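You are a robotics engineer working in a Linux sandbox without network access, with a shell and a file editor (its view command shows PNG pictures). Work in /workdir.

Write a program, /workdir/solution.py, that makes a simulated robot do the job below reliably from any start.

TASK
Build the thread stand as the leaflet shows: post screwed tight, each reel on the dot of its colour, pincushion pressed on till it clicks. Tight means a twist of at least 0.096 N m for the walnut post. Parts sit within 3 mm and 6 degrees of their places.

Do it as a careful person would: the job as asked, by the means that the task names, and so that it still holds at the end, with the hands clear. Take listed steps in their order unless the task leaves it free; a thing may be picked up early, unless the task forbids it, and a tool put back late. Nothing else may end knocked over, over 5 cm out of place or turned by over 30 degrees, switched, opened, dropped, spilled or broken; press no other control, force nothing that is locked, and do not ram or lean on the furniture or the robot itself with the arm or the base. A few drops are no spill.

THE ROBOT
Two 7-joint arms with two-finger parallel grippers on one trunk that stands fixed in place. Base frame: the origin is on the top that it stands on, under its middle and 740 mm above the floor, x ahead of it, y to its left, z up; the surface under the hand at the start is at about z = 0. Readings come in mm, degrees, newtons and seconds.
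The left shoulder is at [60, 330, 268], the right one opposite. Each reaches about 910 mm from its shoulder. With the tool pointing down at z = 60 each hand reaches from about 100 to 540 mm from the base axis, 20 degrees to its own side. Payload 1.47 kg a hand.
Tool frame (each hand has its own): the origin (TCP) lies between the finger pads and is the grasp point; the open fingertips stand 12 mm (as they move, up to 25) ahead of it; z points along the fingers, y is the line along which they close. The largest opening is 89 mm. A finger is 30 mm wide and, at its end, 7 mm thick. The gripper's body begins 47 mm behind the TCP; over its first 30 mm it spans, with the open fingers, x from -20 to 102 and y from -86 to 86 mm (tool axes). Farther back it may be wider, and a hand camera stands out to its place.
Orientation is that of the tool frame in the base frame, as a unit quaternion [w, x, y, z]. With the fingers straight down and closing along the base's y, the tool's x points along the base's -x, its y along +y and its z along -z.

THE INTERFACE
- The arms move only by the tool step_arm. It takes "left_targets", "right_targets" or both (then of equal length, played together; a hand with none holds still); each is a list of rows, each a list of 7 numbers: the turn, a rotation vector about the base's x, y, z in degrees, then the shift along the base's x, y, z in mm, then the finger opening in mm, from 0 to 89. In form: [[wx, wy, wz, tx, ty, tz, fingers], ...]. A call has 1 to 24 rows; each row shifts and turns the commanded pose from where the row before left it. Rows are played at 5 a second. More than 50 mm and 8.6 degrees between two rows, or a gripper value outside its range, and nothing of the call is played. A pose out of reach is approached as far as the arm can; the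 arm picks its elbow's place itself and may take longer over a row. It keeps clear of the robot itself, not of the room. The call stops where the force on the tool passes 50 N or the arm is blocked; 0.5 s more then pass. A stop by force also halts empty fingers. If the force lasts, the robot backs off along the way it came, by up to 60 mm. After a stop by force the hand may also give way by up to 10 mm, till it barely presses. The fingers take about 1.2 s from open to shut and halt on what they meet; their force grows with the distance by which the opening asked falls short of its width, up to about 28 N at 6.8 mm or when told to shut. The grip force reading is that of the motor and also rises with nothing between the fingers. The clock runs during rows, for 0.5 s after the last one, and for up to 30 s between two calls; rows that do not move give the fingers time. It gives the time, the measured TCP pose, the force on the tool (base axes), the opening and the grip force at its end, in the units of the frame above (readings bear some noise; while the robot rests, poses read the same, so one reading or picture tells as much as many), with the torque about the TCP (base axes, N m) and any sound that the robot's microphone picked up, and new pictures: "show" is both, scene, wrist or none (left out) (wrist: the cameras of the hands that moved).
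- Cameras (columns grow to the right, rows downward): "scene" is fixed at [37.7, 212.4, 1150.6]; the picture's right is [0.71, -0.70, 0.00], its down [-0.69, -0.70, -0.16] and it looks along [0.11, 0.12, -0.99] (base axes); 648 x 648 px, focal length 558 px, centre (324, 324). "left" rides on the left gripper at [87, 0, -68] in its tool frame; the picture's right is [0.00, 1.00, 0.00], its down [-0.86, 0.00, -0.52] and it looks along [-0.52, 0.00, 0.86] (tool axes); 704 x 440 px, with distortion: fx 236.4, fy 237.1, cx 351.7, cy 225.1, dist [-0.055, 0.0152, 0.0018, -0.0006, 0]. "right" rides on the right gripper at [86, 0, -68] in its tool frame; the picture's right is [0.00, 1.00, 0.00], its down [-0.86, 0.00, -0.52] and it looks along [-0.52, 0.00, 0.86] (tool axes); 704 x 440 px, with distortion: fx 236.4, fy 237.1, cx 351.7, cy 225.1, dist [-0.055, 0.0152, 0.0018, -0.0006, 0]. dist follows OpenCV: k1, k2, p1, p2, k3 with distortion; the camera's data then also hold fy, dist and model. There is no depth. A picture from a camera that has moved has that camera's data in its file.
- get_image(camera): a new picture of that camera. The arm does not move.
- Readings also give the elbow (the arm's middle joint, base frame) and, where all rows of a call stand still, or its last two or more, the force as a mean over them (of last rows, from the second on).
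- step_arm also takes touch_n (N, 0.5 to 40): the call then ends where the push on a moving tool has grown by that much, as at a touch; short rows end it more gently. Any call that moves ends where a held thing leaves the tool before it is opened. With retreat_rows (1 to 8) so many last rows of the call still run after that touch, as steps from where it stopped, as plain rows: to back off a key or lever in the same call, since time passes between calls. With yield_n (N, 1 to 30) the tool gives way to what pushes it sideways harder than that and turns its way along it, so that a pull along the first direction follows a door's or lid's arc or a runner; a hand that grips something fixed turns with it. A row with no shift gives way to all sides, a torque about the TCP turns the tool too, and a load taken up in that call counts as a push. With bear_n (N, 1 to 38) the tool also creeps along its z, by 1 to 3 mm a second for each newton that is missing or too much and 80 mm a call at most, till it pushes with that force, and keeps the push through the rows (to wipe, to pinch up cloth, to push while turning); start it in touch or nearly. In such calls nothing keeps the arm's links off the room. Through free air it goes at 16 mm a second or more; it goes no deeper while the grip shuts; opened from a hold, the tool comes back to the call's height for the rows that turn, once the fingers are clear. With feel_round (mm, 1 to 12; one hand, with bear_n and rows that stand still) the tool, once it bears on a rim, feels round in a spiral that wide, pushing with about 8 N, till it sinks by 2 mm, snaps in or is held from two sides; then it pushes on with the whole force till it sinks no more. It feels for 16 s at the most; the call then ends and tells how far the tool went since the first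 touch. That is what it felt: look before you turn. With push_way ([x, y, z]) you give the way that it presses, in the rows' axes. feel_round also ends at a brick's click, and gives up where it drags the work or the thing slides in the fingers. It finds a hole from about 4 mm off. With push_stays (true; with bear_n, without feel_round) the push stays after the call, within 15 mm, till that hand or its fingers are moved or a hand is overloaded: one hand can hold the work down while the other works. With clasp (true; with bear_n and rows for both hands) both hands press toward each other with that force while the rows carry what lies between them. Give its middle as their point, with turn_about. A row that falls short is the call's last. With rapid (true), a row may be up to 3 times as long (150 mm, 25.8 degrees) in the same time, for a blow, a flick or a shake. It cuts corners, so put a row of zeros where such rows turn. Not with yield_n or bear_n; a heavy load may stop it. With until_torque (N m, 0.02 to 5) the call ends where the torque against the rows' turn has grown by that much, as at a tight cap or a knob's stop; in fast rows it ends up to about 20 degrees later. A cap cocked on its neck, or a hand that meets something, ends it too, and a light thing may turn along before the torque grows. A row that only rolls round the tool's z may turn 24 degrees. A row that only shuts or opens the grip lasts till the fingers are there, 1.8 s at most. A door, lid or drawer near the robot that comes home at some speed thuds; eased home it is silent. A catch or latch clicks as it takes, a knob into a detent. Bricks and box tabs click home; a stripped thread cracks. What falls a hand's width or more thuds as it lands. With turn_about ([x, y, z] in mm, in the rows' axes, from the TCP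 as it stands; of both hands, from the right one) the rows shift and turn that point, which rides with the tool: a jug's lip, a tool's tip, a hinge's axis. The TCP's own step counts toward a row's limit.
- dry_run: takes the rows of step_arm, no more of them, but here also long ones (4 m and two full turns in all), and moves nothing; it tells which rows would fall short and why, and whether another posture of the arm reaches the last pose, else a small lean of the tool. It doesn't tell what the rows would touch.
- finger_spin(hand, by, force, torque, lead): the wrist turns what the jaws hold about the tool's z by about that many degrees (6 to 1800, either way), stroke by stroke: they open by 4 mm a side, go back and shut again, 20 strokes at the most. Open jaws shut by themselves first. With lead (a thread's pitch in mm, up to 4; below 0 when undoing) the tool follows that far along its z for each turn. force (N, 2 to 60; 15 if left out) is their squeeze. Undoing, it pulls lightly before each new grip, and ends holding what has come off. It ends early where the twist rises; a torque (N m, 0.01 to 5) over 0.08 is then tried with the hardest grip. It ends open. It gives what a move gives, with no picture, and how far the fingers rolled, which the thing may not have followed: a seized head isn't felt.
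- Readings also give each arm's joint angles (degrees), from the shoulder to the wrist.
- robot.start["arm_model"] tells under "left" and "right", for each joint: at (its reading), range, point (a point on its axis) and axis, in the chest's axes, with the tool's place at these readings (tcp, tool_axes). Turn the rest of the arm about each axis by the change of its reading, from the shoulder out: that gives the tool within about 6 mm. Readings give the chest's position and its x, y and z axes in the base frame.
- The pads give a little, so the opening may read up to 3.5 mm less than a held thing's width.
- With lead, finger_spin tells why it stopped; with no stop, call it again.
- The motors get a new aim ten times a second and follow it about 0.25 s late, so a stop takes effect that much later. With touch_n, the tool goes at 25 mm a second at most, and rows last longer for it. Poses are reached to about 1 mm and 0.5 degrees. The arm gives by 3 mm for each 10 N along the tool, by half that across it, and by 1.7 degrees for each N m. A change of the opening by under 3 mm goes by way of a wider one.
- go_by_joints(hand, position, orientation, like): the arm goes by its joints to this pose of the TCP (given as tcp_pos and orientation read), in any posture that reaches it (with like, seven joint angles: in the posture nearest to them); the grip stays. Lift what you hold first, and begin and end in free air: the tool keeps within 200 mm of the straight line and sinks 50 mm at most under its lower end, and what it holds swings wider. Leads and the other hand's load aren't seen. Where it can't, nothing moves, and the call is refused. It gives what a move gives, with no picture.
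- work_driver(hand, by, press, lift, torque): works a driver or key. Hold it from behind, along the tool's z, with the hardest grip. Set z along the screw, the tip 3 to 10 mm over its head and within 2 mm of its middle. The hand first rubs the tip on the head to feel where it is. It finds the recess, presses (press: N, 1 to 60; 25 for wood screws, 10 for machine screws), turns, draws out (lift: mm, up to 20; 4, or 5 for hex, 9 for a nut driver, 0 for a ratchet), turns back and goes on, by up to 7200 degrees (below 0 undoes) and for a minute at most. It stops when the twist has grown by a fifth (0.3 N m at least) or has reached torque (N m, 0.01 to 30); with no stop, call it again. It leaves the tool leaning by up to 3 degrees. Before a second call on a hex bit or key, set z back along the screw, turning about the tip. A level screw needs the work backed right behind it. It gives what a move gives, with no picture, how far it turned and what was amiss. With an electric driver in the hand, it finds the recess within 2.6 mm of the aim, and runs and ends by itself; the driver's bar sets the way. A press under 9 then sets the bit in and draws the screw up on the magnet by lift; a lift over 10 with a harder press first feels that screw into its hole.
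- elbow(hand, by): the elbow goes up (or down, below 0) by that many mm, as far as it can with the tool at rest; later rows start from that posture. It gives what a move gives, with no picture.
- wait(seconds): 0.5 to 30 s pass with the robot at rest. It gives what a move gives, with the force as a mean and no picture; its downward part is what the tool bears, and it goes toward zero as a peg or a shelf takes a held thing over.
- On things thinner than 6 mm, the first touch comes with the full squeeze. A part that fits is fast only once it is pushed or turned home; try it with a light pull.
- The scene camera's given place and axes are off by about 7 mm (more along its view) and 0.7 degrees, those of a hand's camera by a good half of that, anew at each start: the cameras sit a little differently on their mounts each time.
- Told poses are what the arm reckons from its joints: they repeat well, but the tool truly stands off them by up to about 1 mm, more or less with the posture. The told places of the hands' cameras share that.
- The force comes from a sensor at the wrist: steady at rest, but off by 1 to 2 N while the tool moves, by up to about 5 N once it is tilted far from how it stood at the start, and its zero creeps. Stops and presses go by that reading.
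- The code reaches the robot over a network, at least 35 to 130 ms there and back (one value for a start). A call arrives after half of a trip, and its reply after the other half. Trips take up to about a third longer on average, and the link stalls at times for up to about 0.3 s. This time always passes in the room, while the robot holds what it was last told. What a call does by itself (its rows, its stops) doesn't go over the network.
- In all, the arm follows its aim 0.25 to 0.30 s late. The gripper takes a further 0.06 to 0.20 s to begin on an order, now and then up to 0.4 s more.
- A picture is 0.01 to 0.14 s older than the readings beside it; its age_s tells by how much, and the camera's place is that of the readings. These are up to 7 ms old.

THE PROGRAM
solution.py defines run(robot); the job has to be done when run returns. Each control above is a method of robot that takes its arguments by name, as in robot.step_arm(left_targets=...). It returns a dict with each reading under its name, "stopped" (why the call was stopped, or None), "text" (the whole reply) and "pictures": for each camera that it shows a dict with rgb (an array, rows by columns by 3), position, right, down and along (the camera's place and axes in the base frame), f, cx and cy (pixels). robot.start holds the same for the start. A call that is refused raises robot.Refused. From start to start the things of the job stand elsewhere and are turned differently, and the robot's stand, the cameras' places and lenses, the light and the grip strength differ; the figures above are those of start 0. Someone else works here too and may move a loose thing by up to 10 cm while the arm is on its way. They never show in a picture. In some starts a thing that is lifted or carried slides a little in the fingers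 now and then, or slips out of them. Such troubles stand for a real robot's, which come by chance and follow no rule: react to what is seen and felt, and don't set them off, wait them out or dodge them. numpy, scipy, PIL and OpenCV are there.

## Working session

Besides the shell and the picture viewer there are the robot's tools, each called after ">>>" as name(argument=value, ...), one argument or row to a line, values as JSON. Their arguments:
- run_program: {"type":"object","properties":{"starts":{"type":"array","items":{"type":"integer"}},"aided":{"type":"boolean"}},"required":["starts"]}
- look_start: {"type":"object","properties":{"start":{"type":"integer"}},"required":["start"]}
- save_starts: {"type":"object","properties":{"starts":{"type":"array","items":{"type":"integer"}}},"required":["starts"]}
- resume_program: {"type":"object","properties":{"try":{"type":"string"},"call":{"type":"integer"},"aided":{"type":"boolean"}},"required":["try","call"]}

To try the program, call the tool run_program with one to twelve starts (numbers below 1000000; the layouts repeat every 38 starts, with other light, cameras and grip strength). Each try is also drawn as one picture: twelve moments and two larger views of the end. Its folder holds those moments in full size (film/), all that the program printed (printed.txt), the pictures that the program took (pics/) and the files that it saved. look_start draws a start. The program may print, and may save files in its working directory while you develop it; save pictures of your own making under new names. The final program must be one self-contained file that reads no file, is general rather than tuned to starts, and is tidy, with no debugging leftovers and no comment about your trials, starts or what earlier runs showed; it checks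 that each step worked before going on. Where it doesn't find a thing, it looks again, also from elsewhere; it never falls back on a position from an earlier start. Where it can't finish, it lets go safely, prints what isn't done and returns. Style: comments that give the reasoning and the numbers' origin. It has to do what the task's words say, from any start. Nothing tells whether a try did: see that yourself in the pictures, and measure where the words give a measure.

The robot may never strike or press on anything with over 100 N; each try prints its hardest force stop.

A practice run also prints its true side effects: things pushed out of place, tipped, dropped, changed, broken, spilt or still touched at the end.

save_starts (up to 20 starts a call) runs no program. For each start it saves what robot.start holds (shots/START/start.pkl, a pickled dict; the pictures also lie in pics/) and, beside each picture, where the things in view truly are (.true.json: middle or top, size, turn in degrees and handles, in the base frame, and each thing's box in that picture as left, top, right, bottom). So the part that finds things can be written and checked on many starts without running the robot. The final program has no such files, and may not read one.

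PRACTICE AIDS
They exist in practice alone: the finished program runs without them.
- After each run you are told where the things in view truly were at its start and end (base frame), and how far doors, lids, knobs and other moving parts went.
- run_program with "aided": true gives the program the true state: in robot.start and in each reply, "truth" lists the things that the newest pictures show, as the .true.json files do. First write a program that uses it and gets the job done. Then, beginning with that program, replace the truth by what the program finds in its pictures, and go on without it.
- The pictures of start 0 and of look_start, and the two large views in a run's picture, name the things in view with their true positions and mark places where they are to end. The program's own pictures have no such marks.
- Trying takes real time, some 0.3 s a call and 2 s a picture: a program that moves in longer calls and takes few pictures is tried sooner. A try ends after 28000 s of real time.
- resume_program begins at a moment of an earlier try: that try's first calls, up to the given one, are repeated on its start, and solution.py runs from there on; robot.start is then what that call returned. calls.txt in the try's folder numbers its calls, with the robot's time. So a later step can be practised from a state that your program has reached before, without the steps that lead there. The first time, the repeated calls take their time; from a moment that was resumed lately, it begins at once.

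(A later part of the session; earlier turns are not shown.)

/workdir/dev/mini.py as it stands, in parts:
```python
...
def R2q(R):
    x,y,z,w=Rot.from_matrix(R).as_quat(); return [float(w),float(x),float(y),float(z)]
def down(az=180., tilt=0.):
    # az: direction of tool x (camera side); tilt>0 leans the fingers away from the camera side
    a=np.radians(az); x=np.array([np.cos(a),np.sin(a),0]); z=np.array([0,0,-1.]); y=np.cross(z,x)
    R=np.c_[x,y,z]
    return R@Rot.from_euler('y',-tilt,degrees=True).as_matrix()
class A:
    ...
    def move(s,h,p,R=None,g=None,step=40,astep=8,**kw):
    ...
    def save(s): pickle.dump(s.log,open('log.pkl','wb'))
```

View /tmp/a.png

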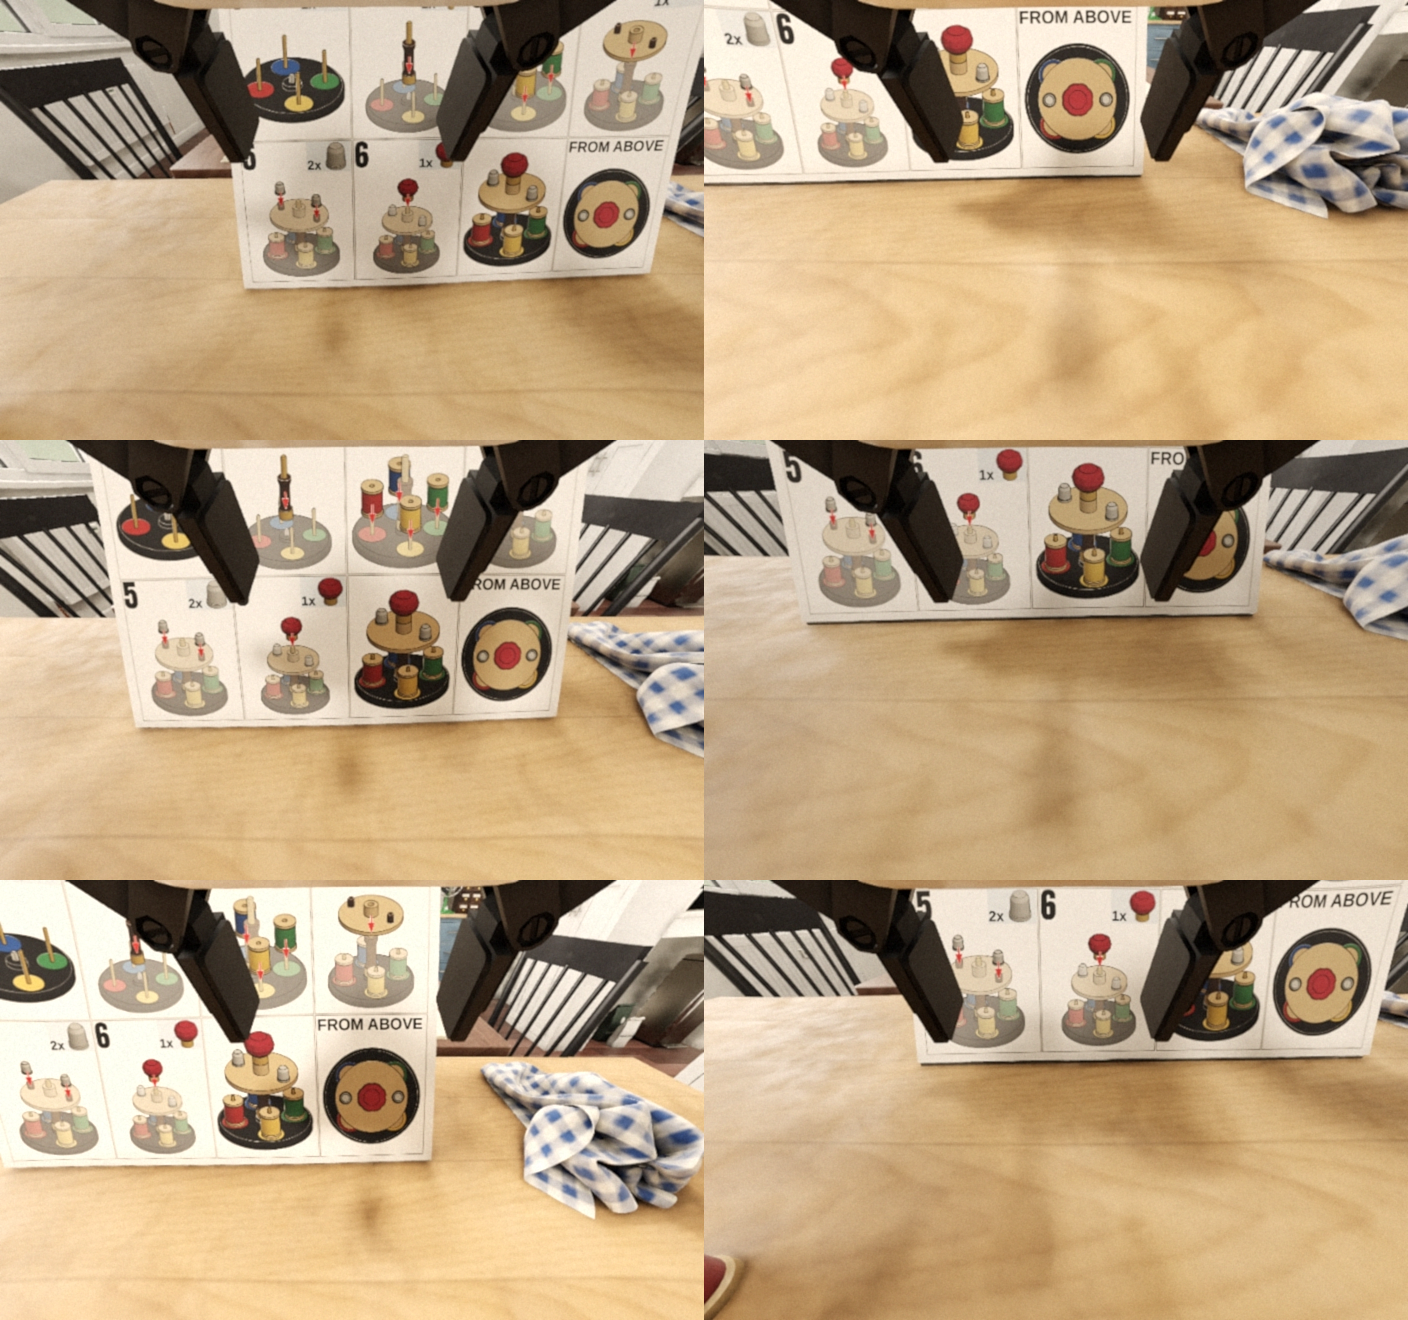

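```bash
cd /workdir; python3 -c "
from PIL import Image
p='runs/003_start0/pics/'
f=['019_right','024_right','026_right','030_right','038_left','043_left']
im=Image.new('RGB',(704*2,440*3))
for i,x in enumerate(f): im.paste(Image.open(p+x+'.png').rotate(180),((i//3)*704,(i%3)*440))
im.save('/tmp/a.png')
"
```

```text
(no output)
```

View /tmp/a.png

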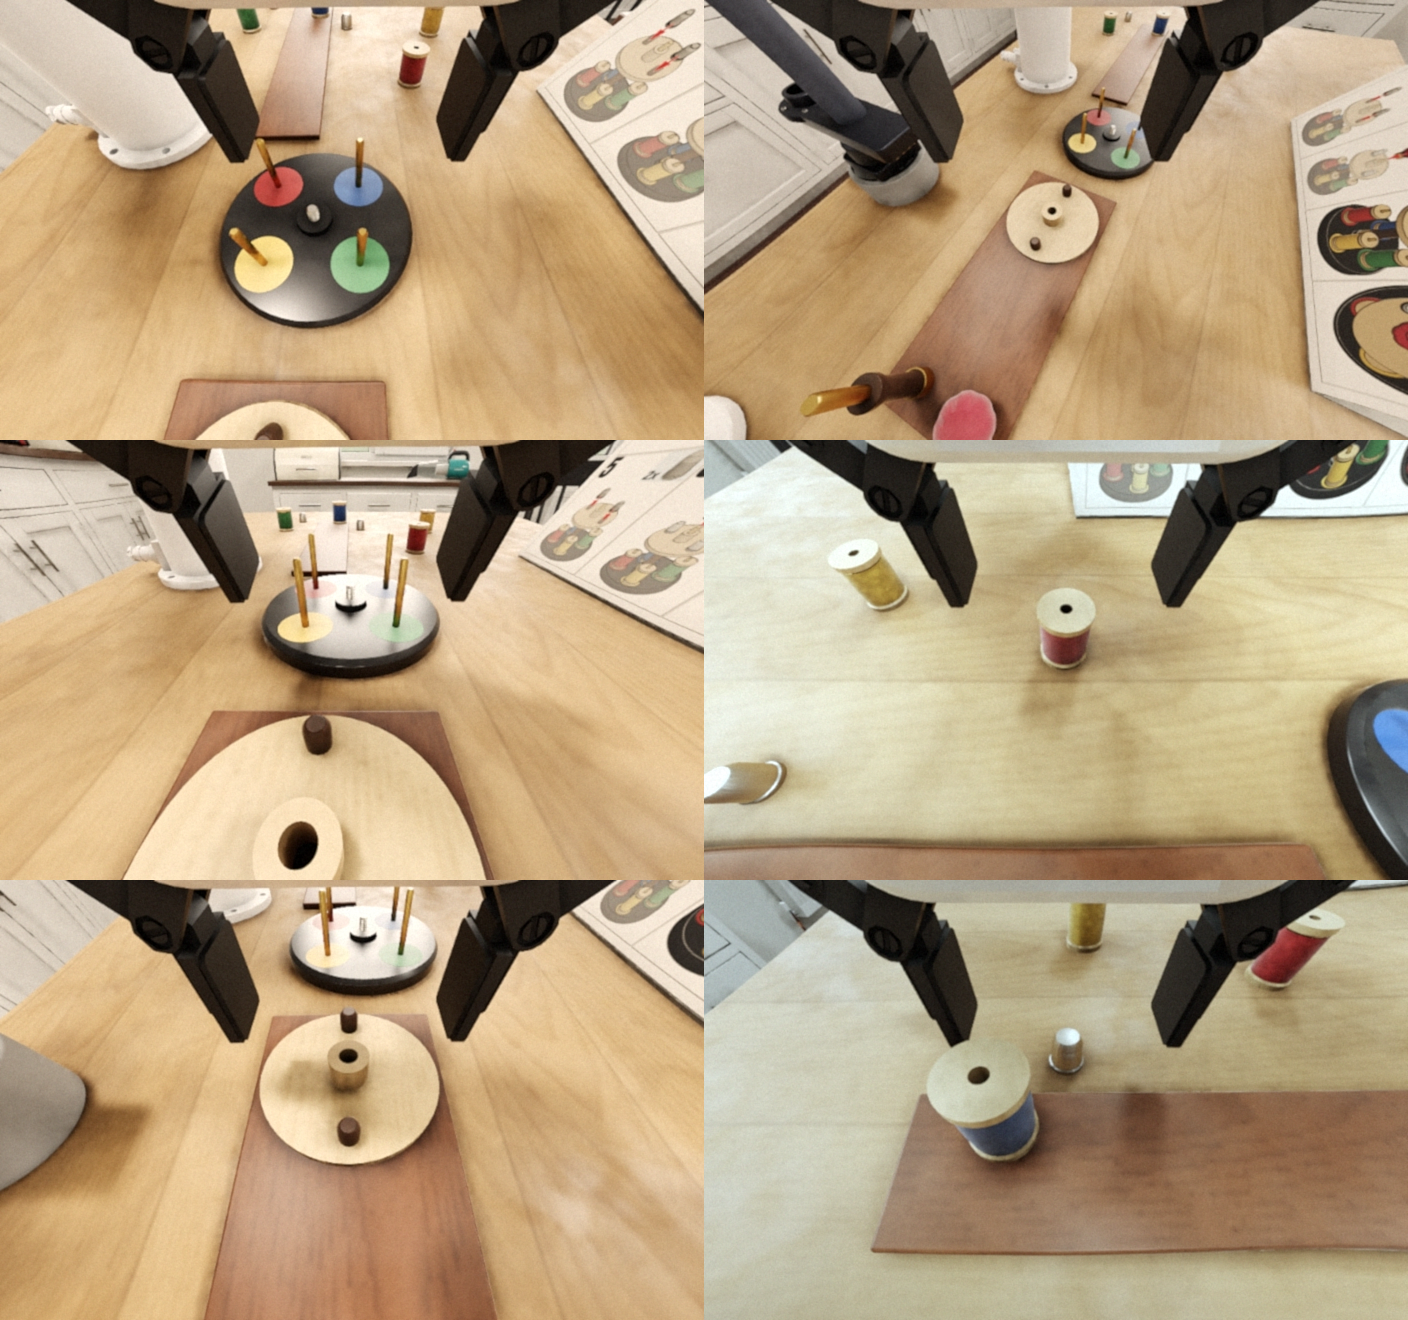

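View /workdir/runs/003_start0/film.png

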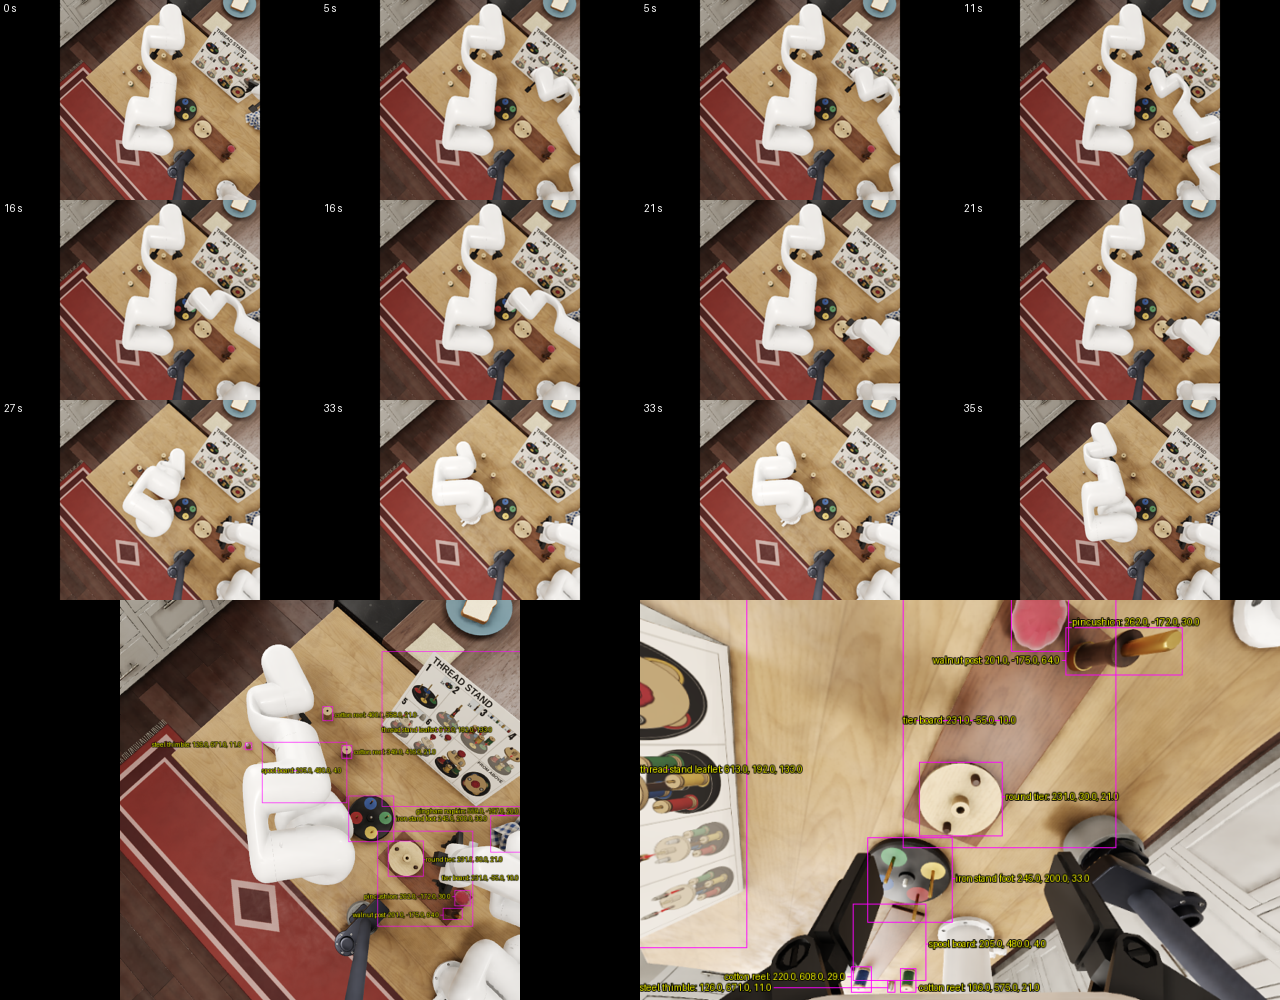

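```bash
cd /workdir
python3 -c "
import pickle, numpy as np
from scipy.spatial.transform import Rotation as Rot
np.set_printoptions(precision=2,suppress=True,linewidth=150)
for s in (0,5):
  d=pickle.load(open(f'shots/{s}/start.pkl','rb'))
  for h in ('left','right'):
    m=d['arm_model'][h]; P=np.array(m['point']); A=np.array(m['axis']); q=m['at']; T=np.array(m['tcp']); X=np.array(m['tool_axes'])
    for i in range(6,-1,-1):
        R=Rot.from_rotvec(A[i]*-q[i],degrees=True).as_matrix()
        P[i+1:]=(P[i+1:]-P[i])@R.T+P[i]; A[i+1:]=A[i+1:]@R.T; T=R@(T-P[i])+P[i]; X=X@R.T
    print(h); print(np.c_[P,A]); print(T,X.ravel())
"
cat > dev/e2.py <<'EOF'
def run(robot):
    a=A(robot); h='right'; S=np.array([60,-330,0.])
    def pol(r,th,z): return S+[r*np.cos(np.radians(th)),r*np.sin(np.radians(th)),z]
    r=robot.go_by_joints(hand=h,position=list(pol(400,-30,300)),orientation=R2q(down(-30)),like=[-30,0,0,120,0,60,0]); print(r['text']); a.last=r
    for rr in (300,250,220,200,180,160,140,120):
        a.move(h,pol(rr,-30,200),down(-30))
        a.move(h,pol(rr,-30,50),down(-30))
        a.move(h,pol(rr,-30,200),down(-30))
    a.move(h,pol(300,-30,200),down(-30))
    a.move(h,pol(450,-30,200),down(-30))
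    for k in range(3):
        r=robot.step_arm(right_targets=[[0,0,0,0,0,0,88]]*3); print(r['right_tcp_pos'],r['right_joint angles'])
    for d in ([30,0,0],[0,0,0],[-30,0,0],[0,0,0],[0,0,-40],[0,0,0],[0,0,40],[0,0,0],[1,0,0],[1,0,0],[1,0,0],[-1,0,0],[-1,0,0],[-1,0,0],[0,.5,0],[0,.5,0],[0,.5,0],[0,.5,0]):
        r=robot.step_arm(right_targets=[[0,0,0,*d,88]]); print(d,r['t'],r['right_tcp_pos'],r['right_orientation'],r['right_joint angles'])
    a.last=r
    for g in (88,70,50,35,25,15,8,0):
        r=robot.step_arm(right_targets=[[0,0,0,0,0,0,g]],show='wrist'); print(g,r['t'],r['right_gripper_width'],r['right_grasp_force'],r['pictures'].keys()); a.log.append((g,h,r))
    a.save()
EOF
cat dev/mini.py dev/e2.py > solution.py
```

```text
left
[[ 60.   330.     0.     0.     0.    -1.  ]
 [ 60.   330.     0.    -0.     1.     0.  ]
 [ 60.04 329.99 292.99   0.    -0.    -1.  ]
 [112.55 329.99 293.06  -0.     1.    -0.  ]
 [ 35.12 329.97 635.58   0.    -0.    -1.  ]
 [ 35.12 329.97 635.58  -0.     1.    -0.  ]
 [-40.84 329.98 732.52  -0.     0.    -1.  ]]
[-40.82 329.93 882.32] [-1. -0.  0.  0. -1. -0.  0. -0.  1.]
right
[[  60.   -330.      0.      0.      0.      1.  ]
 [  60.   -330.      0.      0.      1.      0.  ]
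 [  59.98 -329.98  293.05    0.      0.      1.  ]
 [ 112.51 -330.06  293.01   -0.      1.     -0.  ]
 [  35.01 -329.99  635.52   -0.     -0.      1.  ]
 [  35.01 -329.99  635.52   -0.      1.      0.  ]
 [ -40.99 -330.    732.48    0.     -0.      1.  ]]
[ -40.99 -329.98  882.28] [-1. -0.  0.  0. -1. -0.  0. -0.  1.]
left
[[ 60.   330.     0.     0.     0.    -1.  ]
 [ 60.   330.     0.     0.     1.     0.  ]
 [ 59.95 329.95 293.07   0.    -0.    -1.  ]
 [112.47 330.03 292.99   0.     1.     0.  ]
 [ 34.89 329.98 635.5    0.     0.    -1.  ]
 [ 34.89 329.98 635.5    0.     1.     0.  ]
 [-41.07 330.03 732.5    0.     0.    -1.  ]]
[-41.13 330.1  882.3 ] [-1.  0. -0. -0. -1. -0. -0. -0.  1.]
right
[[  60.   -330.      0.      0.      0.      1.  ]
 [  60.   -330.      0.     -0.      1.      0.  ]
 [  59.96 -330.03  293.     -0.     -0.      1.  ]
 [ 112.49 -330.01  293.     -0.      1.      0.  ]
 [  35.02 -330.    635.49    0.     -0.      1.  ]
 [  35.02 -330.    635.49   -0.      1.      0.  ]
 [ -40.98 -330.    732.44    0.     -0.      1.  ]]
[ -40.99 -329.94  882.24] [-1. -0.  0.  0. -1. -0.  0. -0.  1.]
```

>>> run_program(
  starts=[0],
)

```text
start 0: the program ran to its end; ended at 65 s after 56 calls; force stops 0; side effects: none; picture: runs/004_start0/film.png
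truly, at the start (base frame, mm): iron stand foot middle [245.0, 200.0, 33.0], turned -90.0 degrees; cotton reel middle [349.0, 416.0, 21.0], turned 61.0 degrees; cotton reel middle [400.0, 558.0, 21.0], turned -20.0 degrees; cotton reel middle [106.0, 575.0, 21.0], turned -124.0 degrees; cotton reel middle [220.0, 608.0, 29.0], turned -168.0 degrees; round tier middle [231.0, 30.0, 21.0], turned -90.0 degrees; steel thimble middle [126.0, 671.0, 11.0], turned -79.0 degrees; steel thimble middle [265.0, 578.0, 11.0], turned -98.0 degrees; walnut post middle [201.0, -175.0, 64.0], turned -90.0 degrees; pincushion middle [262.0, -172.0, 30.0], turned -125.0 degrees; thread stand leaflet middle [613.0, 192.0, 133.0], turned -88.0 degrees; spool board middle [205.0, 480.0, 4.0], turned -90.0 degrees; gingham napkin middle [559.0, -197.0, 20.0], its own corners [[464.0, -145.0, 1.0], [502.0, -244.0, 1.0], [565.0, -322.0, 1.0], [677.0, -142.0, 2.0]], 23% lying open; tier board middle [231.0, -55.0, 10.0], turned -90.0 degrees
truly, at the end (base frame, mm): iron stand foot middle [245.0, 200.0, 33.0], turned -90.0 degrees; cotton reel middle [349.0, 416.0, 21.0], turned 61.0 degrees; cotton reel middle [400.0, 558.0, 21.0], turned -20.0 degrees; cotton reel middle [106.0, 575.0, 21.0], turned -124.0 degrees; cotton reel middle [220.0, 608.0, 29.0], turned -168.0 degrees; round tier middle [231.0, 30.0, 21.0], turned -90.0 degrees; steel thimble middle [126.0, 671.0, 11.0], turned -79.0 degrees; steel thimble middle [265.0, 578.0, 11.0], turned -98.0 degrees; walnut post middle [201.0, -175.0, 64.0], turned -90.0 degrees; pincushion middle [262.0, -172.0, 30.0], turned -125.0 degrees; spool board middle [205.0, 480.0, 4.0], turned -90.0 degrees; gingham napkin middle [559.0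, -197.0, 20.0], its own corners [[464.0, -145.0, 1.0], [502.0, -244.0, 1.0], [565.0, -322.0, 1.0], [677.0, -142.0, 2.0]], 23% lying open
, 199.6] [-67.8, -2.7, 37.3, 124.3, 1.9, 57.5, -1.5]
[449.3, -555.9, 199.6] [-67.8, -2.7, 37.3, 124.3, 1.9, 57.5, -1.5]
[449.3, -555.9, 199.6] [-67.8, -2.7, 37.3, 124.3, 1.9, 57.5, -1.5]
[30, 0, 0] 42.1 [479.1, -555.2, 199.1] [0.0, 0.965, -0.261, 0.001] [-66.0, 3.4, 38.4, 118.7, -2.5, 58.4, 3.9]
[0, 0, 0] 42.9 [479.1, -555.2, 199.3] [0.001, 0.966, -0.26, 0.002] [-66.0, 3.3, 38.4, 118.8, -2.4, 58.3, 3.8]
[-30, 0, 0] 43.7 [449.3, -556.0, 199.3] [0.001, 0.965, -0.26, 0.004] [-67.2, -2.8, 36.7, 124.5, 1.9, 57.3, -1.4]
[0, 0, 0] 44.6 [449.6, -555.7, 199.1] [0.001, 0.966, -0.26, 0.003] [-67.2, -2.6, 36.7, 124.3, 1.8, 57.5, -1.3]
[0, 0, -40] 45.4 [450.0, -555.1, 159.7] [0.001, 0.966, -0.26, 0.003] [-66.4, 1.2, 36.5, 127.8, -0.9, 51.0, 0.8]
[0, 0, 0] 46.2 [449.5, -555.4, 159.5] [0.001, 0.966, -0.26, 0.003] [-66.4, 1.1, 36.5, 127.9, -0.9, 50.9, 0.8]
[0, 0, 40] 47.0 [449.3, -555.9, 200.3] [0.002, 0.966, -0.26, 0.004] [-66.1, -2.8, 35.6, 124.4, 1.9, 57.4, -1.4]
[0, 0, 0] 47.9 [449.3, -555.5, 199.8] [0.001, 0.966, -0.26, 0.003] [-66.1, -2.7, 35.6, 124.3, 1.8, 57.5, -1.4]
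[1, 0, 0] 48.7 [450.0, -555.0, 199.7] [0.001, 0.966, -0.26, 0.003] [-66.0, -2.6, 35.7, 124.3, 1.8, 57.5, -1.2]
[1, 0, 0] 49.5 [450.8, -555.5, 199.7] [0.001, 0.966, -0.26, 0.003] [-66.0, -2.4, 35.6, 124.1, 1.6, 57.6, -1.1]
[1, 0, 0] 50.4 [452.2, -555.6, 199.3] [0.001, 0.966, -0.26, 0.003] [-65.9, -2.1, 35.7, 123.8, 1.4, 57.6, -0.9]
[-1, 0, 0] 51.2 [451.7, -554.9, 199.6] [0.001, 0.966, -0.26, 0.003] [-65.9, -2.3, 35.7, 124.0, 1.6, 57.5, -0.9]
[-1, 0, 0] 52.0 [450.7, -555.4, 199.8] [0.001, 0.965, -0.261, 0.002] [-66.0, -2.4, 35.6, 124.1, 1.6, 57.5, -1.1]
[-1, 0, 0] 52.8 [449.1, -555.7, 199.8] [0.001, 0.965, -0.261, 0.002] [-66.0, -2.7, 35.5, 124.3, 1.8, 57.5, -1.3]
[0, 0.5, 0] 53.7 [449.2, -555.6, 199.7] [0.001, 0.966, -0.26, 0.002] [-66.0, -2.7, 35.5, 124.3, 1.8, 57.5, -1.3]
[0, 0.5, 0] 54.5 [449.4, -554.1, 199.5] [0.001, 0.966, -0.26, 0.002] [-65.9, -2.8, 35.5, 124.5, 1.9, 57.5, -1.3]
[0, 0.5, 0] 55.3 [449.4, -554.2, 199.5] [0.001, 0.966, -0.26, 0.002] [-65.9, -2.8, 35.5, 124.5, 1.9, 57.5, -1.3]
[0, 0.5, 0] 56.1 [449.4, -552.6, 199.4] [0.001, 0.966, -0.26, 0.002] [-65.8, -3.0, 35.6, 124.6, 2.0, 57.5, -1.2]
88 57.0 88.8 0.1 dict_keys(['right'])
70 58.2 70.0 0.0 dict_keys(['right'])
50 59.5 50.1 0.0 dict_keys(['right'])
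35 60.7 34.7 0.1 dict_keys(['right'])
25 61.7 24.9 0.0 dict_keys(['right'])
15 63.0 14.8 0.0 dict_keys(['right'])
8 64.0 8.1 0.1 dict_keys(['right'])
0 65.0 0.0 22.6 dict_keys(['right'])
```

```bash
cd /workdir; d=$(ls -d runs/* | tail -1); cut -c1-200 $d/printed.txt
```

```text
t: 3.5
left_tcp_pos: [329.4, 465.4, 351.6]
left_orientation: [-0.001, -0.001, 1.0, -0.001]
left_ft_force: [0.1, 0.0, 0.1]
left_moment: [0.01, 0.01, 0.0]
left_gripper_width: 88.8
left_grasp_force: 0.0
left_joint angles: [-54.2, -36.6, 18.7, 126.9, 11.1, 88.4, 140.8]
left_elbow: [-4.9, 211.1, 532.9]
right_tcp_pos: [406.4, -530.4, 299.3]
right_orientation: [-0.002, 0.966, -0.26, 0.001]
right_ft_force: [0.1, -0.2, -0.1]
right_moment: [0.02, 0.02, 0.0]
right_gripper_width: 88.8
right_grasp_force: 0.1
right_joint angles: [-29.6, -15.3, -0.5, 121.0, 0.1, 74.2, 0.0]
right_elbow: [36.9, -317.0, 564.9]
chest position: [-0.0, -0.1, 268.0]
chest axes: [[1.0, 0.0, 0.0], [0.0, 1.0, 0.0], [0.0, 0.0, 1.0]]
right [ 319.8 -480.   200. ] err [-0.2  0.6  0.3] 0.4 [-29.2, -32.7, -0.4, 151.3, -0.7, 61.5, 0.7] [-0.2, 0.1, 0.0] 88.8
right [ 319.8 -480.    50. ] err [0.3 0.  0.2] 0.0 [-28.6, -10.5, -1.5, 163.1, -0.6, 27.4, 0.4] [-0.2, 0.1, 0.1] 88.8
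right [ 319.8 -480.   200. ] err [-0.1 -0.1  0. ] 0.4 [-30.0, -32.9, 0.0, 151.5, -0.1, 61.0, 0.0] [-0.1, 0.4, -0.2] 88.8
right [ 276.5 -455.   200. ] err [ 0.1 -0.1  0.5] 0.2 [-29.8, -45.0, -0.2, 158.4, -0.1, 66.8, 0.0] [-0.4, 0.2, 0.1] 88.8
right [ 276.5 -455.    50. ] err [-0.  -0.5  0.4] 0.5 [-29.4, -21.2, -0.9, 172.3, -0.4, 29.4, 0.1] [0.1, -0.3, -0.5] 88.8
right [ 276.5 -455.   200. ] err [-0.2  0.2 -0.2] 0.4 [-29.1, -45.8, -0.8, 159.0, -0.6, 66.3, 0.6] [0.0, 0.0, -0.1] 88.8
right [ 250.5 -440.   200. ] err [ 0.2 -0.1 -0.6] 0.2 [-29.9, -53.6, -0.2, 162.5, 0.0, 71.1, 0.0] [0.0, 0.0, -0.1] 88.8
right [ 250.5 -440.    50. ] err [ 0.1 -0.1  0. ] 0.2 [-29.6, -29.9, -0.7, 178.3, -0.5, 31.8, 0.2] [-0.4, -0.3, -0.5] 88.8
right [ 250.5 -440.   200. ] err [-0.1  0.3 -0.3] 0.3 [-29.2, -54.1, -0.6, 162.8, -0.6, 71.1, 0.6] [-0.1, -0.3, 0.2] 88.8
right [ 233.2 -430.   200. ] err [ 0.8 -0.2 -0.2] 0.2 [-29.2, -59.8, -0.6, 164.9, -0.6, 74.7, 0.7] [-0.1, -0.2, -0.1] 88.8
right [ 233.2 -430.    50. ] err [-0.5  0.   0.6] 0.2 [-12.5, -39.7, -29.6, 181.0, -30.2, 39.1, 18.3] [0.0, -0.2, 0.0] 88.8
right [ 233.2 -430.   200. ] err [-0.4  0.   0.6] 0.2 [-7.1, -63.1, -18.6, 164.2, -17.1, 78.1, 17.8] [-0.2, -0.2, 0.3] 88.8
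right [ 215.9 -420.   200. ] err [ 0.5 -0.4 -0.9] 0.2 [-8.1, -68.9, -17.1, 166.4, -16.3, 81.9, 17.9] [0.0, -0.2, 0.1] 88.8
right [ 215.9 -420.    50. ] err [0.2 0.8 0.3] 0.8 [7.9, -68.4, -65.8, 180.9, -65.2, 67.9, 38.4] [-0.3, 0.3, 0.2] 88.8
right [ 215.9 -420.   200. ] err [-0.4 -1.2  0.3] 0.7 [17.7, -80.8, -33.3, 164.3, -33.4, 93.8, 39.0] [0.0, -0.1, 0.2] 88.8
right [ 198.6 -410.   200. ] err [ 0.1  0.2 -1. ] 0.1 [15.9, -85.2, -30.2, 166.3, -30.4, 97.1, 38.9] [-0.4, -0.1, 0.3] 88.8
right [ 198.6 -410.    50. ] err [ 1.5  0.4 14.1] 0.7 [17.3, -115.4, -78.9, 181.0, -77.8, 115.6, 48.6] [-0.1, 0.4, 0.0] 88.8
right [ 198.6 -410.   200. ] err [-0.3 -0.1  0. ] 0.4 [33.0, -96.3, -35.8, 164.4, -38.2, 108.5, 53.2] [-0.1, 0.2, 0.0] 88.8
right [ 181.2 -400.   200. ] err [ 0.3 -0.1 -0.2] 0.2 [31.0, -99.1, -32.5, 166.0, -34.4, 110.7, 53.0] [0.1, -0.1, 0.0] 88.8
right [ 181.2 -400.    50. ] err [ 0.4 -1.2 47.9] 0.5 [18.0, -115.8, -60.6, 180.9, -59.8, 115.7, 49.3] [-0.4, 0.0, 0.1] 88.8
right [ 181.2 -400.   200. ] err [ 1.1  0.7 -0.2] 0.5 [31.4, -99.4, -31.9, 166.3, -34.4, 110.7, 53.7] [-0.4, -0.1, -0.1] 88.8
right [ 163.9 -390.   200. ] err [10.7 -7.  -0.4] 0.2 [30.5, -100.6, -31.0, 166.7, -33.0, 111.9, 53.3] [0.0, 0.0, 0.0] 88.8
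right [ 163.9 -390.    50. ] err [ 6.5 -3.5 90.6] 0.3 [-46.3, -92.3, 17.8, 181.1, 17.5, 91.2, -16.6] [-0.4, 0.2, 0.1] 88.8
right [ 163.9 -390.   200. ] err [  6.4  -3.6 -58.9] 0.2 [-46.6, -92.1, 17.4, 181.0, 17.3, 91.2, -16.8] [-0.2, 0.0, 0.2] 88.8
right [ 319.8 -480.   200. ] err [0.7 0.1 0.5] 0.4 [-59.7, -36.4, 26.9, 150.5, 17.3, 64.0, -15.6] [-0.1, 0.2, 0.2] 88.8
right [ 449.7 -555.   200. ] err [ 0.1 -0.2 -0.2] 0.2 [-67.8, -2.6, 37.4, 124.1, 1.8, 57.8, -1.3] [-0.2, 0.1, -0.4] 88.8
[449.3, -555.9, 199.6] [-67.8, -2.7, 37.3, 124.3, 1.9, 57.5, -1.5]
[449.3, -555.9, 199.6] [-67.8, -2.7, 37.3, 124.3, 1.9, 57.5, -1.5]
[449.3, -555.9, 199.6] [-67.8, -2.7, 37.3, 124.3, 1.9, 57.5, -1.5]
[30, 0, 0] 42.1 [479.1, -555.2, 199.1] [0.0, 0.965, -0.261, 0.001] [-66.0, 3.4, 38.4, 118.7, -2.5, 58.4, 3.9]
[0, 0, 0] 42.9 [479.1, -555.2, 199.3] [0.001, 0.966, -0.26, 0.002] [-66.0, 3.3, 38.4, 118.8, -2.4, 58.3, 3.8]
[-30, 0, 0] 43.7 [449.3, -556.0, 199.3] [0.001, 0.965, -0.26, 0.004] [-67.2, -2.8, 36.7, 124.5, 1.9, 57.3, -1.4]
[0, 0, 0] 44.6 [449.6, -555.7, 199.1] [0.001, 0.966, -0.26, 0.003] [-67.2, -2.6, 36.7, 124.3, 1.8, 57.5, -1.3]
[0, 0, -40] 45.4 [450.0, -555.1, 159.7] [0.001, 0.966, -0.26, 0.003] [-66.4, 1.2, 36.5, 127.8, -0.9, 51.0, 0.8]
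[0, 0, 0] 46.2 [449.5, -555.4, 159.5] [0.001, 0.966, -0.26, 0.003] [-66.4, 1.1, 36.5, 127.9, -0.9, 50.9, 0.8]
[0, 0, 40] 47.0 [449.3, -555.9, 200.3] [0.002, 0.966, -0.26, 0.004] [-66.1, -2.8, 35.6, 124.4, 1.9, 57.4, -1.4]
[0, 0, 0] 47.9 [449.3, -555.5, 199.8] [0.001, 0.966, -0.26, 0.003] [-66.1, -2.7, 35.6, 124.3, 1.8, 57.5, -1.4]
[1, 0, 0] 48.7 [450.0, -555.0, 199.7] [0.001, 0.966, -0.26, 0.003] [-66.0, -2.6, 35.7, 124.3, 1.8, 57.5, -1.2]
[1, 0, 0] 49.5 [450.8, -555.5, 199.7] [0.001, 0.966, -0.26, 0.003] [-66.0, -2.4, 35.6, 124.1, 1.6, 57.6, -1.1]
[1, 0, 0] 50.4 [452.2, -555.6, 199.3] [0.001, 0.966, -0.26, 0.003] [-65.9, -2.1, 35.7, 123.8, 1.4, 57.6, -0.9]
[-1, 0, 0] 51.2 [451.7, -554.9, 199.6] [0.001, 0.966, -0.26, 0.003] [-65.9, -2.3, 35.7, 124.0, 1.6, 57.5, -0.9]
[-1, 0, 0] 52.0 [450.7, -555.4, 199.8] [0.001, 0.965, -0.261, 0.002] [-66.0, -2.4, 35.6, 124.1, 1.6, 57.5, -1.1]
[-1, 0, 0] 52.8 [449.1, -555.7, 199.8] [0.001, 0.965, -0.261, 0.002] [-66.0, -2.7, 35.5, 124.3, 1.8, 57.5, -1.3]
[0, 0.5, 0] 53.7 [449.2, -555.6, 199.7] [0.001, 0.966, -0.26, 0.002] [-66.0, -2.7, 35.5, 124.3, 1.8, 57.5, -1.3]
[0, 0.5, 0] 54.5 [449.4, -554.1, 199.5] [0.001, 0.966, -0.26, 0.002] [-65.9, -2.8, 35.5, 124.5, 1.9, 57.5, -1.3]
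[0, 0.5, 0] 55.3 [449.4, -554.2, 199.5] [0.001, 0.966, -0.26, 0.002] [-65.9, -2.8, 35.5, 124.5, 1.9, 57.5, -1.3]
[0, 0.5, 0] 56.1 [449.4, -552.6, 199.4] [0.001, 0.966, -0.26, 0.002] [-65.8, -3.0, 35.6, 124.6, 2.0, 57.5, -1.2]
88 57.0 88.8 0.1 dict_keys(['right'])
70 58.2 70.0 0.0 dict_keys(['right'])
50 59.5 50.1 0.0 dict_keys(['right'])
35 60.7 34.7 0.1 dict_keys(['right'])
25 61.7 24.9 0.0 dict_keys(['right'])
15 63.0 14.8 0.0 dict_keys(['right'])
8 64.0 8.1 0.1 dict_keys(['right'])
0 65.0 0.0 22.6 dict_keys(['right'])
```

```bash
cd /workdir; cat > dev/mini.py <<'EOF'
import numpy as np, pickle, cv2
from scipy.spatial.transform import Rotation as Rot
def q2R(q): return Rot.from_quat([q[1],q[2],q[3],q[0]]).as_matrix()
def R2q(R):
    x,y,z,w=Rot.from_matrix(R).as_quat(); return [float(w),float(x),float(y),float(z)]
def down(az=180., tilt=0.):
    a=np.radians(az); x=np.array([np.cos(a),np.sin(a),0]); z=np.array([0,0,-1.]); y=np.cross(z,x)
    return np.c_[x,y,z]@Rot.from_euler('y',tilt,degrees=True).as_matrix()
def wrap(a): return (a+180)%360-180
class A:
    def __init__(s,robot):
        s.r=robot; s.last=robot.start; s.g={h:min(88,robot.start[h+'_gripper_width']) for h in('left','right')}; s.log=[]
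        s.cmd={h:s.pose(h) for h in s.g}
    def pose(s,h): return np.array(s.last[h+'_tcp_pos']),q2R(s.last[h+'_orientation'])
    def rep(s,h,tag=''):
        l=s.last; extra={k:v for k,v in l.items() if not k.startswith(('left','right','chest')) and k not in('text','truth','pictures','t','stopped')}
        print(tag,h,'t',l['t'],l[h+'_tcp_pos'],'F',l[h+'_ft_force'],'M',l[h+'_moment'],'w',l[h+'_gripper_width'],l[h+'_grasp_force'],'J',[int(x) for x in l[h+'_joint angles']],l['stopped'] or '',extra or '')
    def sync(s,h): s.cmd[h]=s.pose(h)
    def play(s,h,poses,**kw):
        rows=[]; p0,R0=s.cmd[h]
        for p,R in poses:
            rows.append([*map(float,Rot.from_matrix(R@R0.T).as_rotvec(degrees=True)),*map(float,p-p0),float(s.g[h])]); p0,R0=p,R
        s.cmd[h]=(p0,R0)
        while rows:
            s.last=s.r.step_arm(**{h+'_targets':rows[:24]},**kw); rows=rows[24:]
            if s.last['stopped']: break
        if s.last['stopped'] or np.linalg.norm(s.pose(h)[0]-p0)>3: s.sync(h)
        s.rep(h)
    def move(s,h,p,R=None,g=None,step=40,**kw):
        p0,R0=s.cmd[h]; p=np.array(p,float)
        if R is None: R=R0
        if g is not None: s.g[h]=g
        w=Rot.from_matrix(R@R0.T).as_rotvec(degrees=True)
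        n=int(max(1,np.ceil(np.linalg.norm(p-p0)/step),np.ceil(np.linalg.norm(w)/8)))
        s.play(h,[(p0+(p-p0)*k/n,Rot.from_rotvec(w*k/n,degrees=True).as_matrix()@R0) for k in range(1,n+1)],**kw)
    def rel(s,h,d,**kw): s.move(h,s.cmd[h][0]+d,**kw)
    def grip(s,h,g): s.rel(h,[0,0,0],g=g)
    def cyl(s,h,p,az,tilt=0,g=None):
        S=np.array([60,330 if h=='left' else -330,0.]); p0,R0=s.cmd[h]
        if g is not None: s.g[h]=g
        def c(p,az,t):
            d=np.array(p)-S; th=np.degrees(np.arctan2(d[1],d[0])); return np.array([np.hypot(d[0],d[1]),th,d[2],wrap(az-th),t])
        az0=np.degrees(np.arctan2(R0[1,1],R0[0,1]))+90; t0=np.degrees(np.arctan2(R0[2,0],-R0[2,2]))
        a,b=c(p0,az0,t0),c(p,az,tilt); d=b-a
        n=int(np.ceil(max(1,np.linalg.norm([d[0],np.radians(d[1])*max(a[0],b[0]),d[2]])/45,np.hypot(d[1]+d[3],d[4])/8)))
        ps=[]
        for k in range(1,n+1):
            r,th,z,ra,t=a+d*k/n
            ps.append((S+[r*np.cos(np.radians(th)),r*np.sin(np.radians(th)),z],down(th+ra,t)))
        s.play(h,ps)
    def snap(s,h,name=''):
        r=s.r.get_image(camera=h); r=dict(r); r['state']={k:v for k,v in s.last.items() if k.startswith(h)}
        s.log.append((name,h,r)); pickle.dump(s.log,open('log.pkl','wb'))
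        return r
    def truth(s,r,names):
        for t in r.get('truth',[]):
            if any(n in t['name'] for n in names): print('   TRUTH',t['name'],t['centre'],t['yaw'],t['tilt'],t['foot_top_z'])
EOF
cat > dev/e3.py <<'EOF'
def run(robot):
    a=A(robot); h='right'
    a.cyl('left',[60,730,330],90)
    F=np.array([245,200,0.]); 
    for z,azs in ((220,(190,100,10,-80)),(110,(-80,10,100))):
        for az in azs:
            a.cyl(h,F+[0,0,z],az); a.snap(h,'cal')
    a.cyl(h,F+[0,0,200],100)
    P=np.array([201,-175,0.])
    a.cyl(h,P+[0,0,200],-40,g=88); a.snap(h,'post')
    a.move(h,P+[0,0,130]); a.snap(h,'post')
    a.move(h,P+[0,0,95],g=60,touch_n=5); a.snap(h,'post')
    a.grip(h,0); a.snap(h,'post held')
    a.rel(h,[0,0,25],step=5); a.rel(h,[0,0,80]); a.snap(h,'post held')
    a.cyl(h,F+[0,0,200],70); 
    a.move(h,F+[0,0,135]); r=a.snap(h,'post hover'); a.truth(r,['post'])
    a.rel(h,[0,0,-40],step=2,touch_n=4); r=a.snap(h,'post on'); a.truth(r,['post'])
    for k in range(3):
        a.last=robot.finger_spin(hand=h,by=720,force=20,torque=0.15,lead=1.25); a.rep(h,'spin'); print(a.last['text'][-400:]); a.sync(h); a.g[h]=a.last[h+'_gripper_width']
        r=a.snap(h,'post spun'); a.truth(r,['post','foot'])
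        if 'twist' in a.last['text']: break
    a.grip(h,70); a.rel(h,[0,0,90]); r=a.snap(h,'post done'); a.truth(r,['post','foot'])
EOF
cat dev/mini.py dev/e3.py > solution.py
```

```text
(no output)
```

>>> run_program(
  starts=[0],
  aided=true,
)

```text
start 0: the program ran to its end; ended at 43 s after 41 calls; force stops 0; side effects: none; picture: runs/005_start0/film.png
truly, at the start (base frame, mm): iron stand foot middle [245.0, 200.0, 33.0], turned -90.0 degrees; cotton reel middle [349.0, 416.0, 21.0], turned 61.0 degrees; cotton reel middle [400.0, 558.0, 21.0], turned -20.0 degrees; cotton reel middle [106.0, 575.0, 21.0], turned -124.0 degrees; cotton reel middle [220.0, 608.0, 29.0], turned -168.0 degrees; round tier middle [231.0, 30.0, 21.0], turned -90.0 degrees; steel thimble middle [126.0, 671.0, 11.0], turned -79.0 degrees; steel thimble middle [265.0, 578.0, 11.0], turned -98.0 degrees; walnut post middle [201.0, -175.0, 64.0], turned -90.0 degrees; pincushion middle [262.0, -172.0, 30.0], turned -125.0 degrees; thread stand leaflet middle [613.0, 192.0, 133.0], turned -88.0 degrees; spool board middle [205.0, 480.0, 4.0], turned -90.0 degrees; gingham napkin middle [559.0, -197.0, 20.0], its own corners [[464.0, -145.0, 1.0], [502.0, -244.0, 1.0], [565.0, -322.0, 1.0], [677.0, -142.0, 2.0]], 23% lying open; tier board middle [231.0, -55.0, 10.0], turned -90.0 degrees
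truly, at the end (base frame, mm): iron stand foot middle [245.0, 200.0, 33.0], turned -90.0 degrees; cotton reel middle [349.0, 416.0, 21.0], turned 61.0 degrees; cotton reel middle [400.0, 558.0, 21.0], turned -20.0 degrees; cotton reel middle [106.0, 575.0, 21.0], turned -124.0 degrees; cotton reel middle [220.0, 608.0, 29.0], turned -168.0 degrees; round tier middle [231.0, 30.0, 21.0], turned -90.0 degrees; steel thimble middle [126.0, 671.0, 11.0], turned -79.0 degrees; steel thimble middle [265.0, 578.0, 11.0], turned -98.0 degrees; walnut post middle [200.0, -175.0, 64.0], turned -87.0 degrees; pincushion middle [262.0, -172.0, 30.0], turned -125.0 degrees; tier board middle [231.0, -55.0, 10.0], turned -90.0 degrees; thread stand leaflet middle [613.0, 192.0, 133.0], turned -88.0 degrees; spool board middle [205.0, 480.0, 4.0], turned -90.0 degrees
01, 0.01] w 0.0 21.7 J [0, 94, 104, 117, -86, 105, -175] the jaws are shut, and hold nothing {'fingers rolled': 0.0, 'strokes': 0}
right_mean force: [-0.06, 0.03, 0.12]
right_moment: [0.0, -0.01, 0.01]
right_gripper_width: 0.0
right_grasp_force: 21.7
right_joint angles: [-0.6, 94.7, 104.3, 117.8, -86.9, 105.7, -175.5]
right_elbow: [353.9, -281.9, 256.9]
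chest position: [-0.0, -0.1, 268.0]
chest axes: [[1.0, 0.0, 0.0], [0.0, 1.0, 0.0], [0.0, 0.0, 1.0]]
fingers rolled: 0.0
strokes: 0
stopped: the jaws are shut, and hold nothing
   TRUTH iron stand foot [245.0, 200.0, 33.0] -90.0 0 [0.0, 66.0]
   TRUTH walnut post [200.0, -175.0, 64.0] -87.0 0 [8.0, 120.0]
spin right t 37.8 [238.0, 110.1, 99.6] F [-0.1, 0.0, 0.2] M [0.0, -0.01, 0.0] w 0.0 21.8 J [0, 94, 104, 117, -86, 105, -175] the jaws are shut, and hold nothing {'fingers rolled': 0.0, 'strokes': 0}
right_mean force: [-0.07, -0.03, 0.25]
right_moment: [0.0, -0.01, 0.0]
right_gripper_width: 0.0
right_grasp_force: 21.8
right_joint angles: [-0.6, 94.7, 104.3, 117.8, -86.9, 105.7, -175.5]
right_elbow: [353.9, -281.9, 256.9]
chest position: [-0.0, -0.1, 268.0]
chest axes: [[1.0, 0.0, 0.0], [0.0, 1.0, 0.0], [0.0, 0.0, 1.0]]
fingers rolled: 0.0
strokes: 0
stopped: the jaws are shut, and hold nothing
   TRUTH iron stand foot [245.0, 200.0, 33.0] -90.0 0 [0.0, 66.0]
   TRUTH walnut post [200.0, -175.0, 64.0] -87.0 0 [8.0, 120.0]
spin right t 40.0 [238.0, 110.1, 99.6] F [-0.1, -0.1, 0.3] M [0.01, -0.01, 0.0] w 0.0 21.3 J [0, 94, 104, 117, -86, 105, -175] the jaws are shut, and hold nothing {'fingers rolled': 0.0, 'strokes': 0}
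ight_mean force: [-0.05, -0.15, 0.31]
right_moment: [0.01, -0.01, 0.0]
right_gripper_width: 0.0
right_grasp_force: 21.3
right_joint angles: [-0.6, 94.7, 104.3, 117.8, -86.9, 105.7, -175.5]
right_elbow: [353.9, -281.9, 256.9]
chest position: [-0.0, -0.1, 268.0]
chest axes: [[1.0, 0.0, 0.0], [0.0, 1.0, 0.0], [0.0, 0.0, 1.0]]
fingers rolled: 0.0
strokes: 0
stopped: the jaws are shut, and hold nothing
   TRUTH iron stand foot [245.0, 200.0, 33.0] -90.0 0 [0.0, 66.0]
   TRUTH walnut post [200.0, -175.0, 64.0] -87.0 0 [8.0, 120.0]
 right t 42.0 [238.0, 110.1, 99.5] F [0.0, -0.3, 0.3] M [0.04, 0.0, 0.01] w 70.3 0.0 J [0, 94, 104, 117, -86, 105, -175]  
 right t 43.2 [238.2, 109.9, 190.2] F [0.1, 0.1, 0.0] M [-0.01, 0.0, 0.0] w 70.3 0.2 J [2, 87, 113, 111, -77, 111, -175]  
   TRUTH iron stand foot [245.0, 200.0, 33.0] -90.0 0 [0.0, 66.0]
   TRUTH walnut post [200.0, -175.0, 64.0] -87.0 0 [8.0, 120.0]
```

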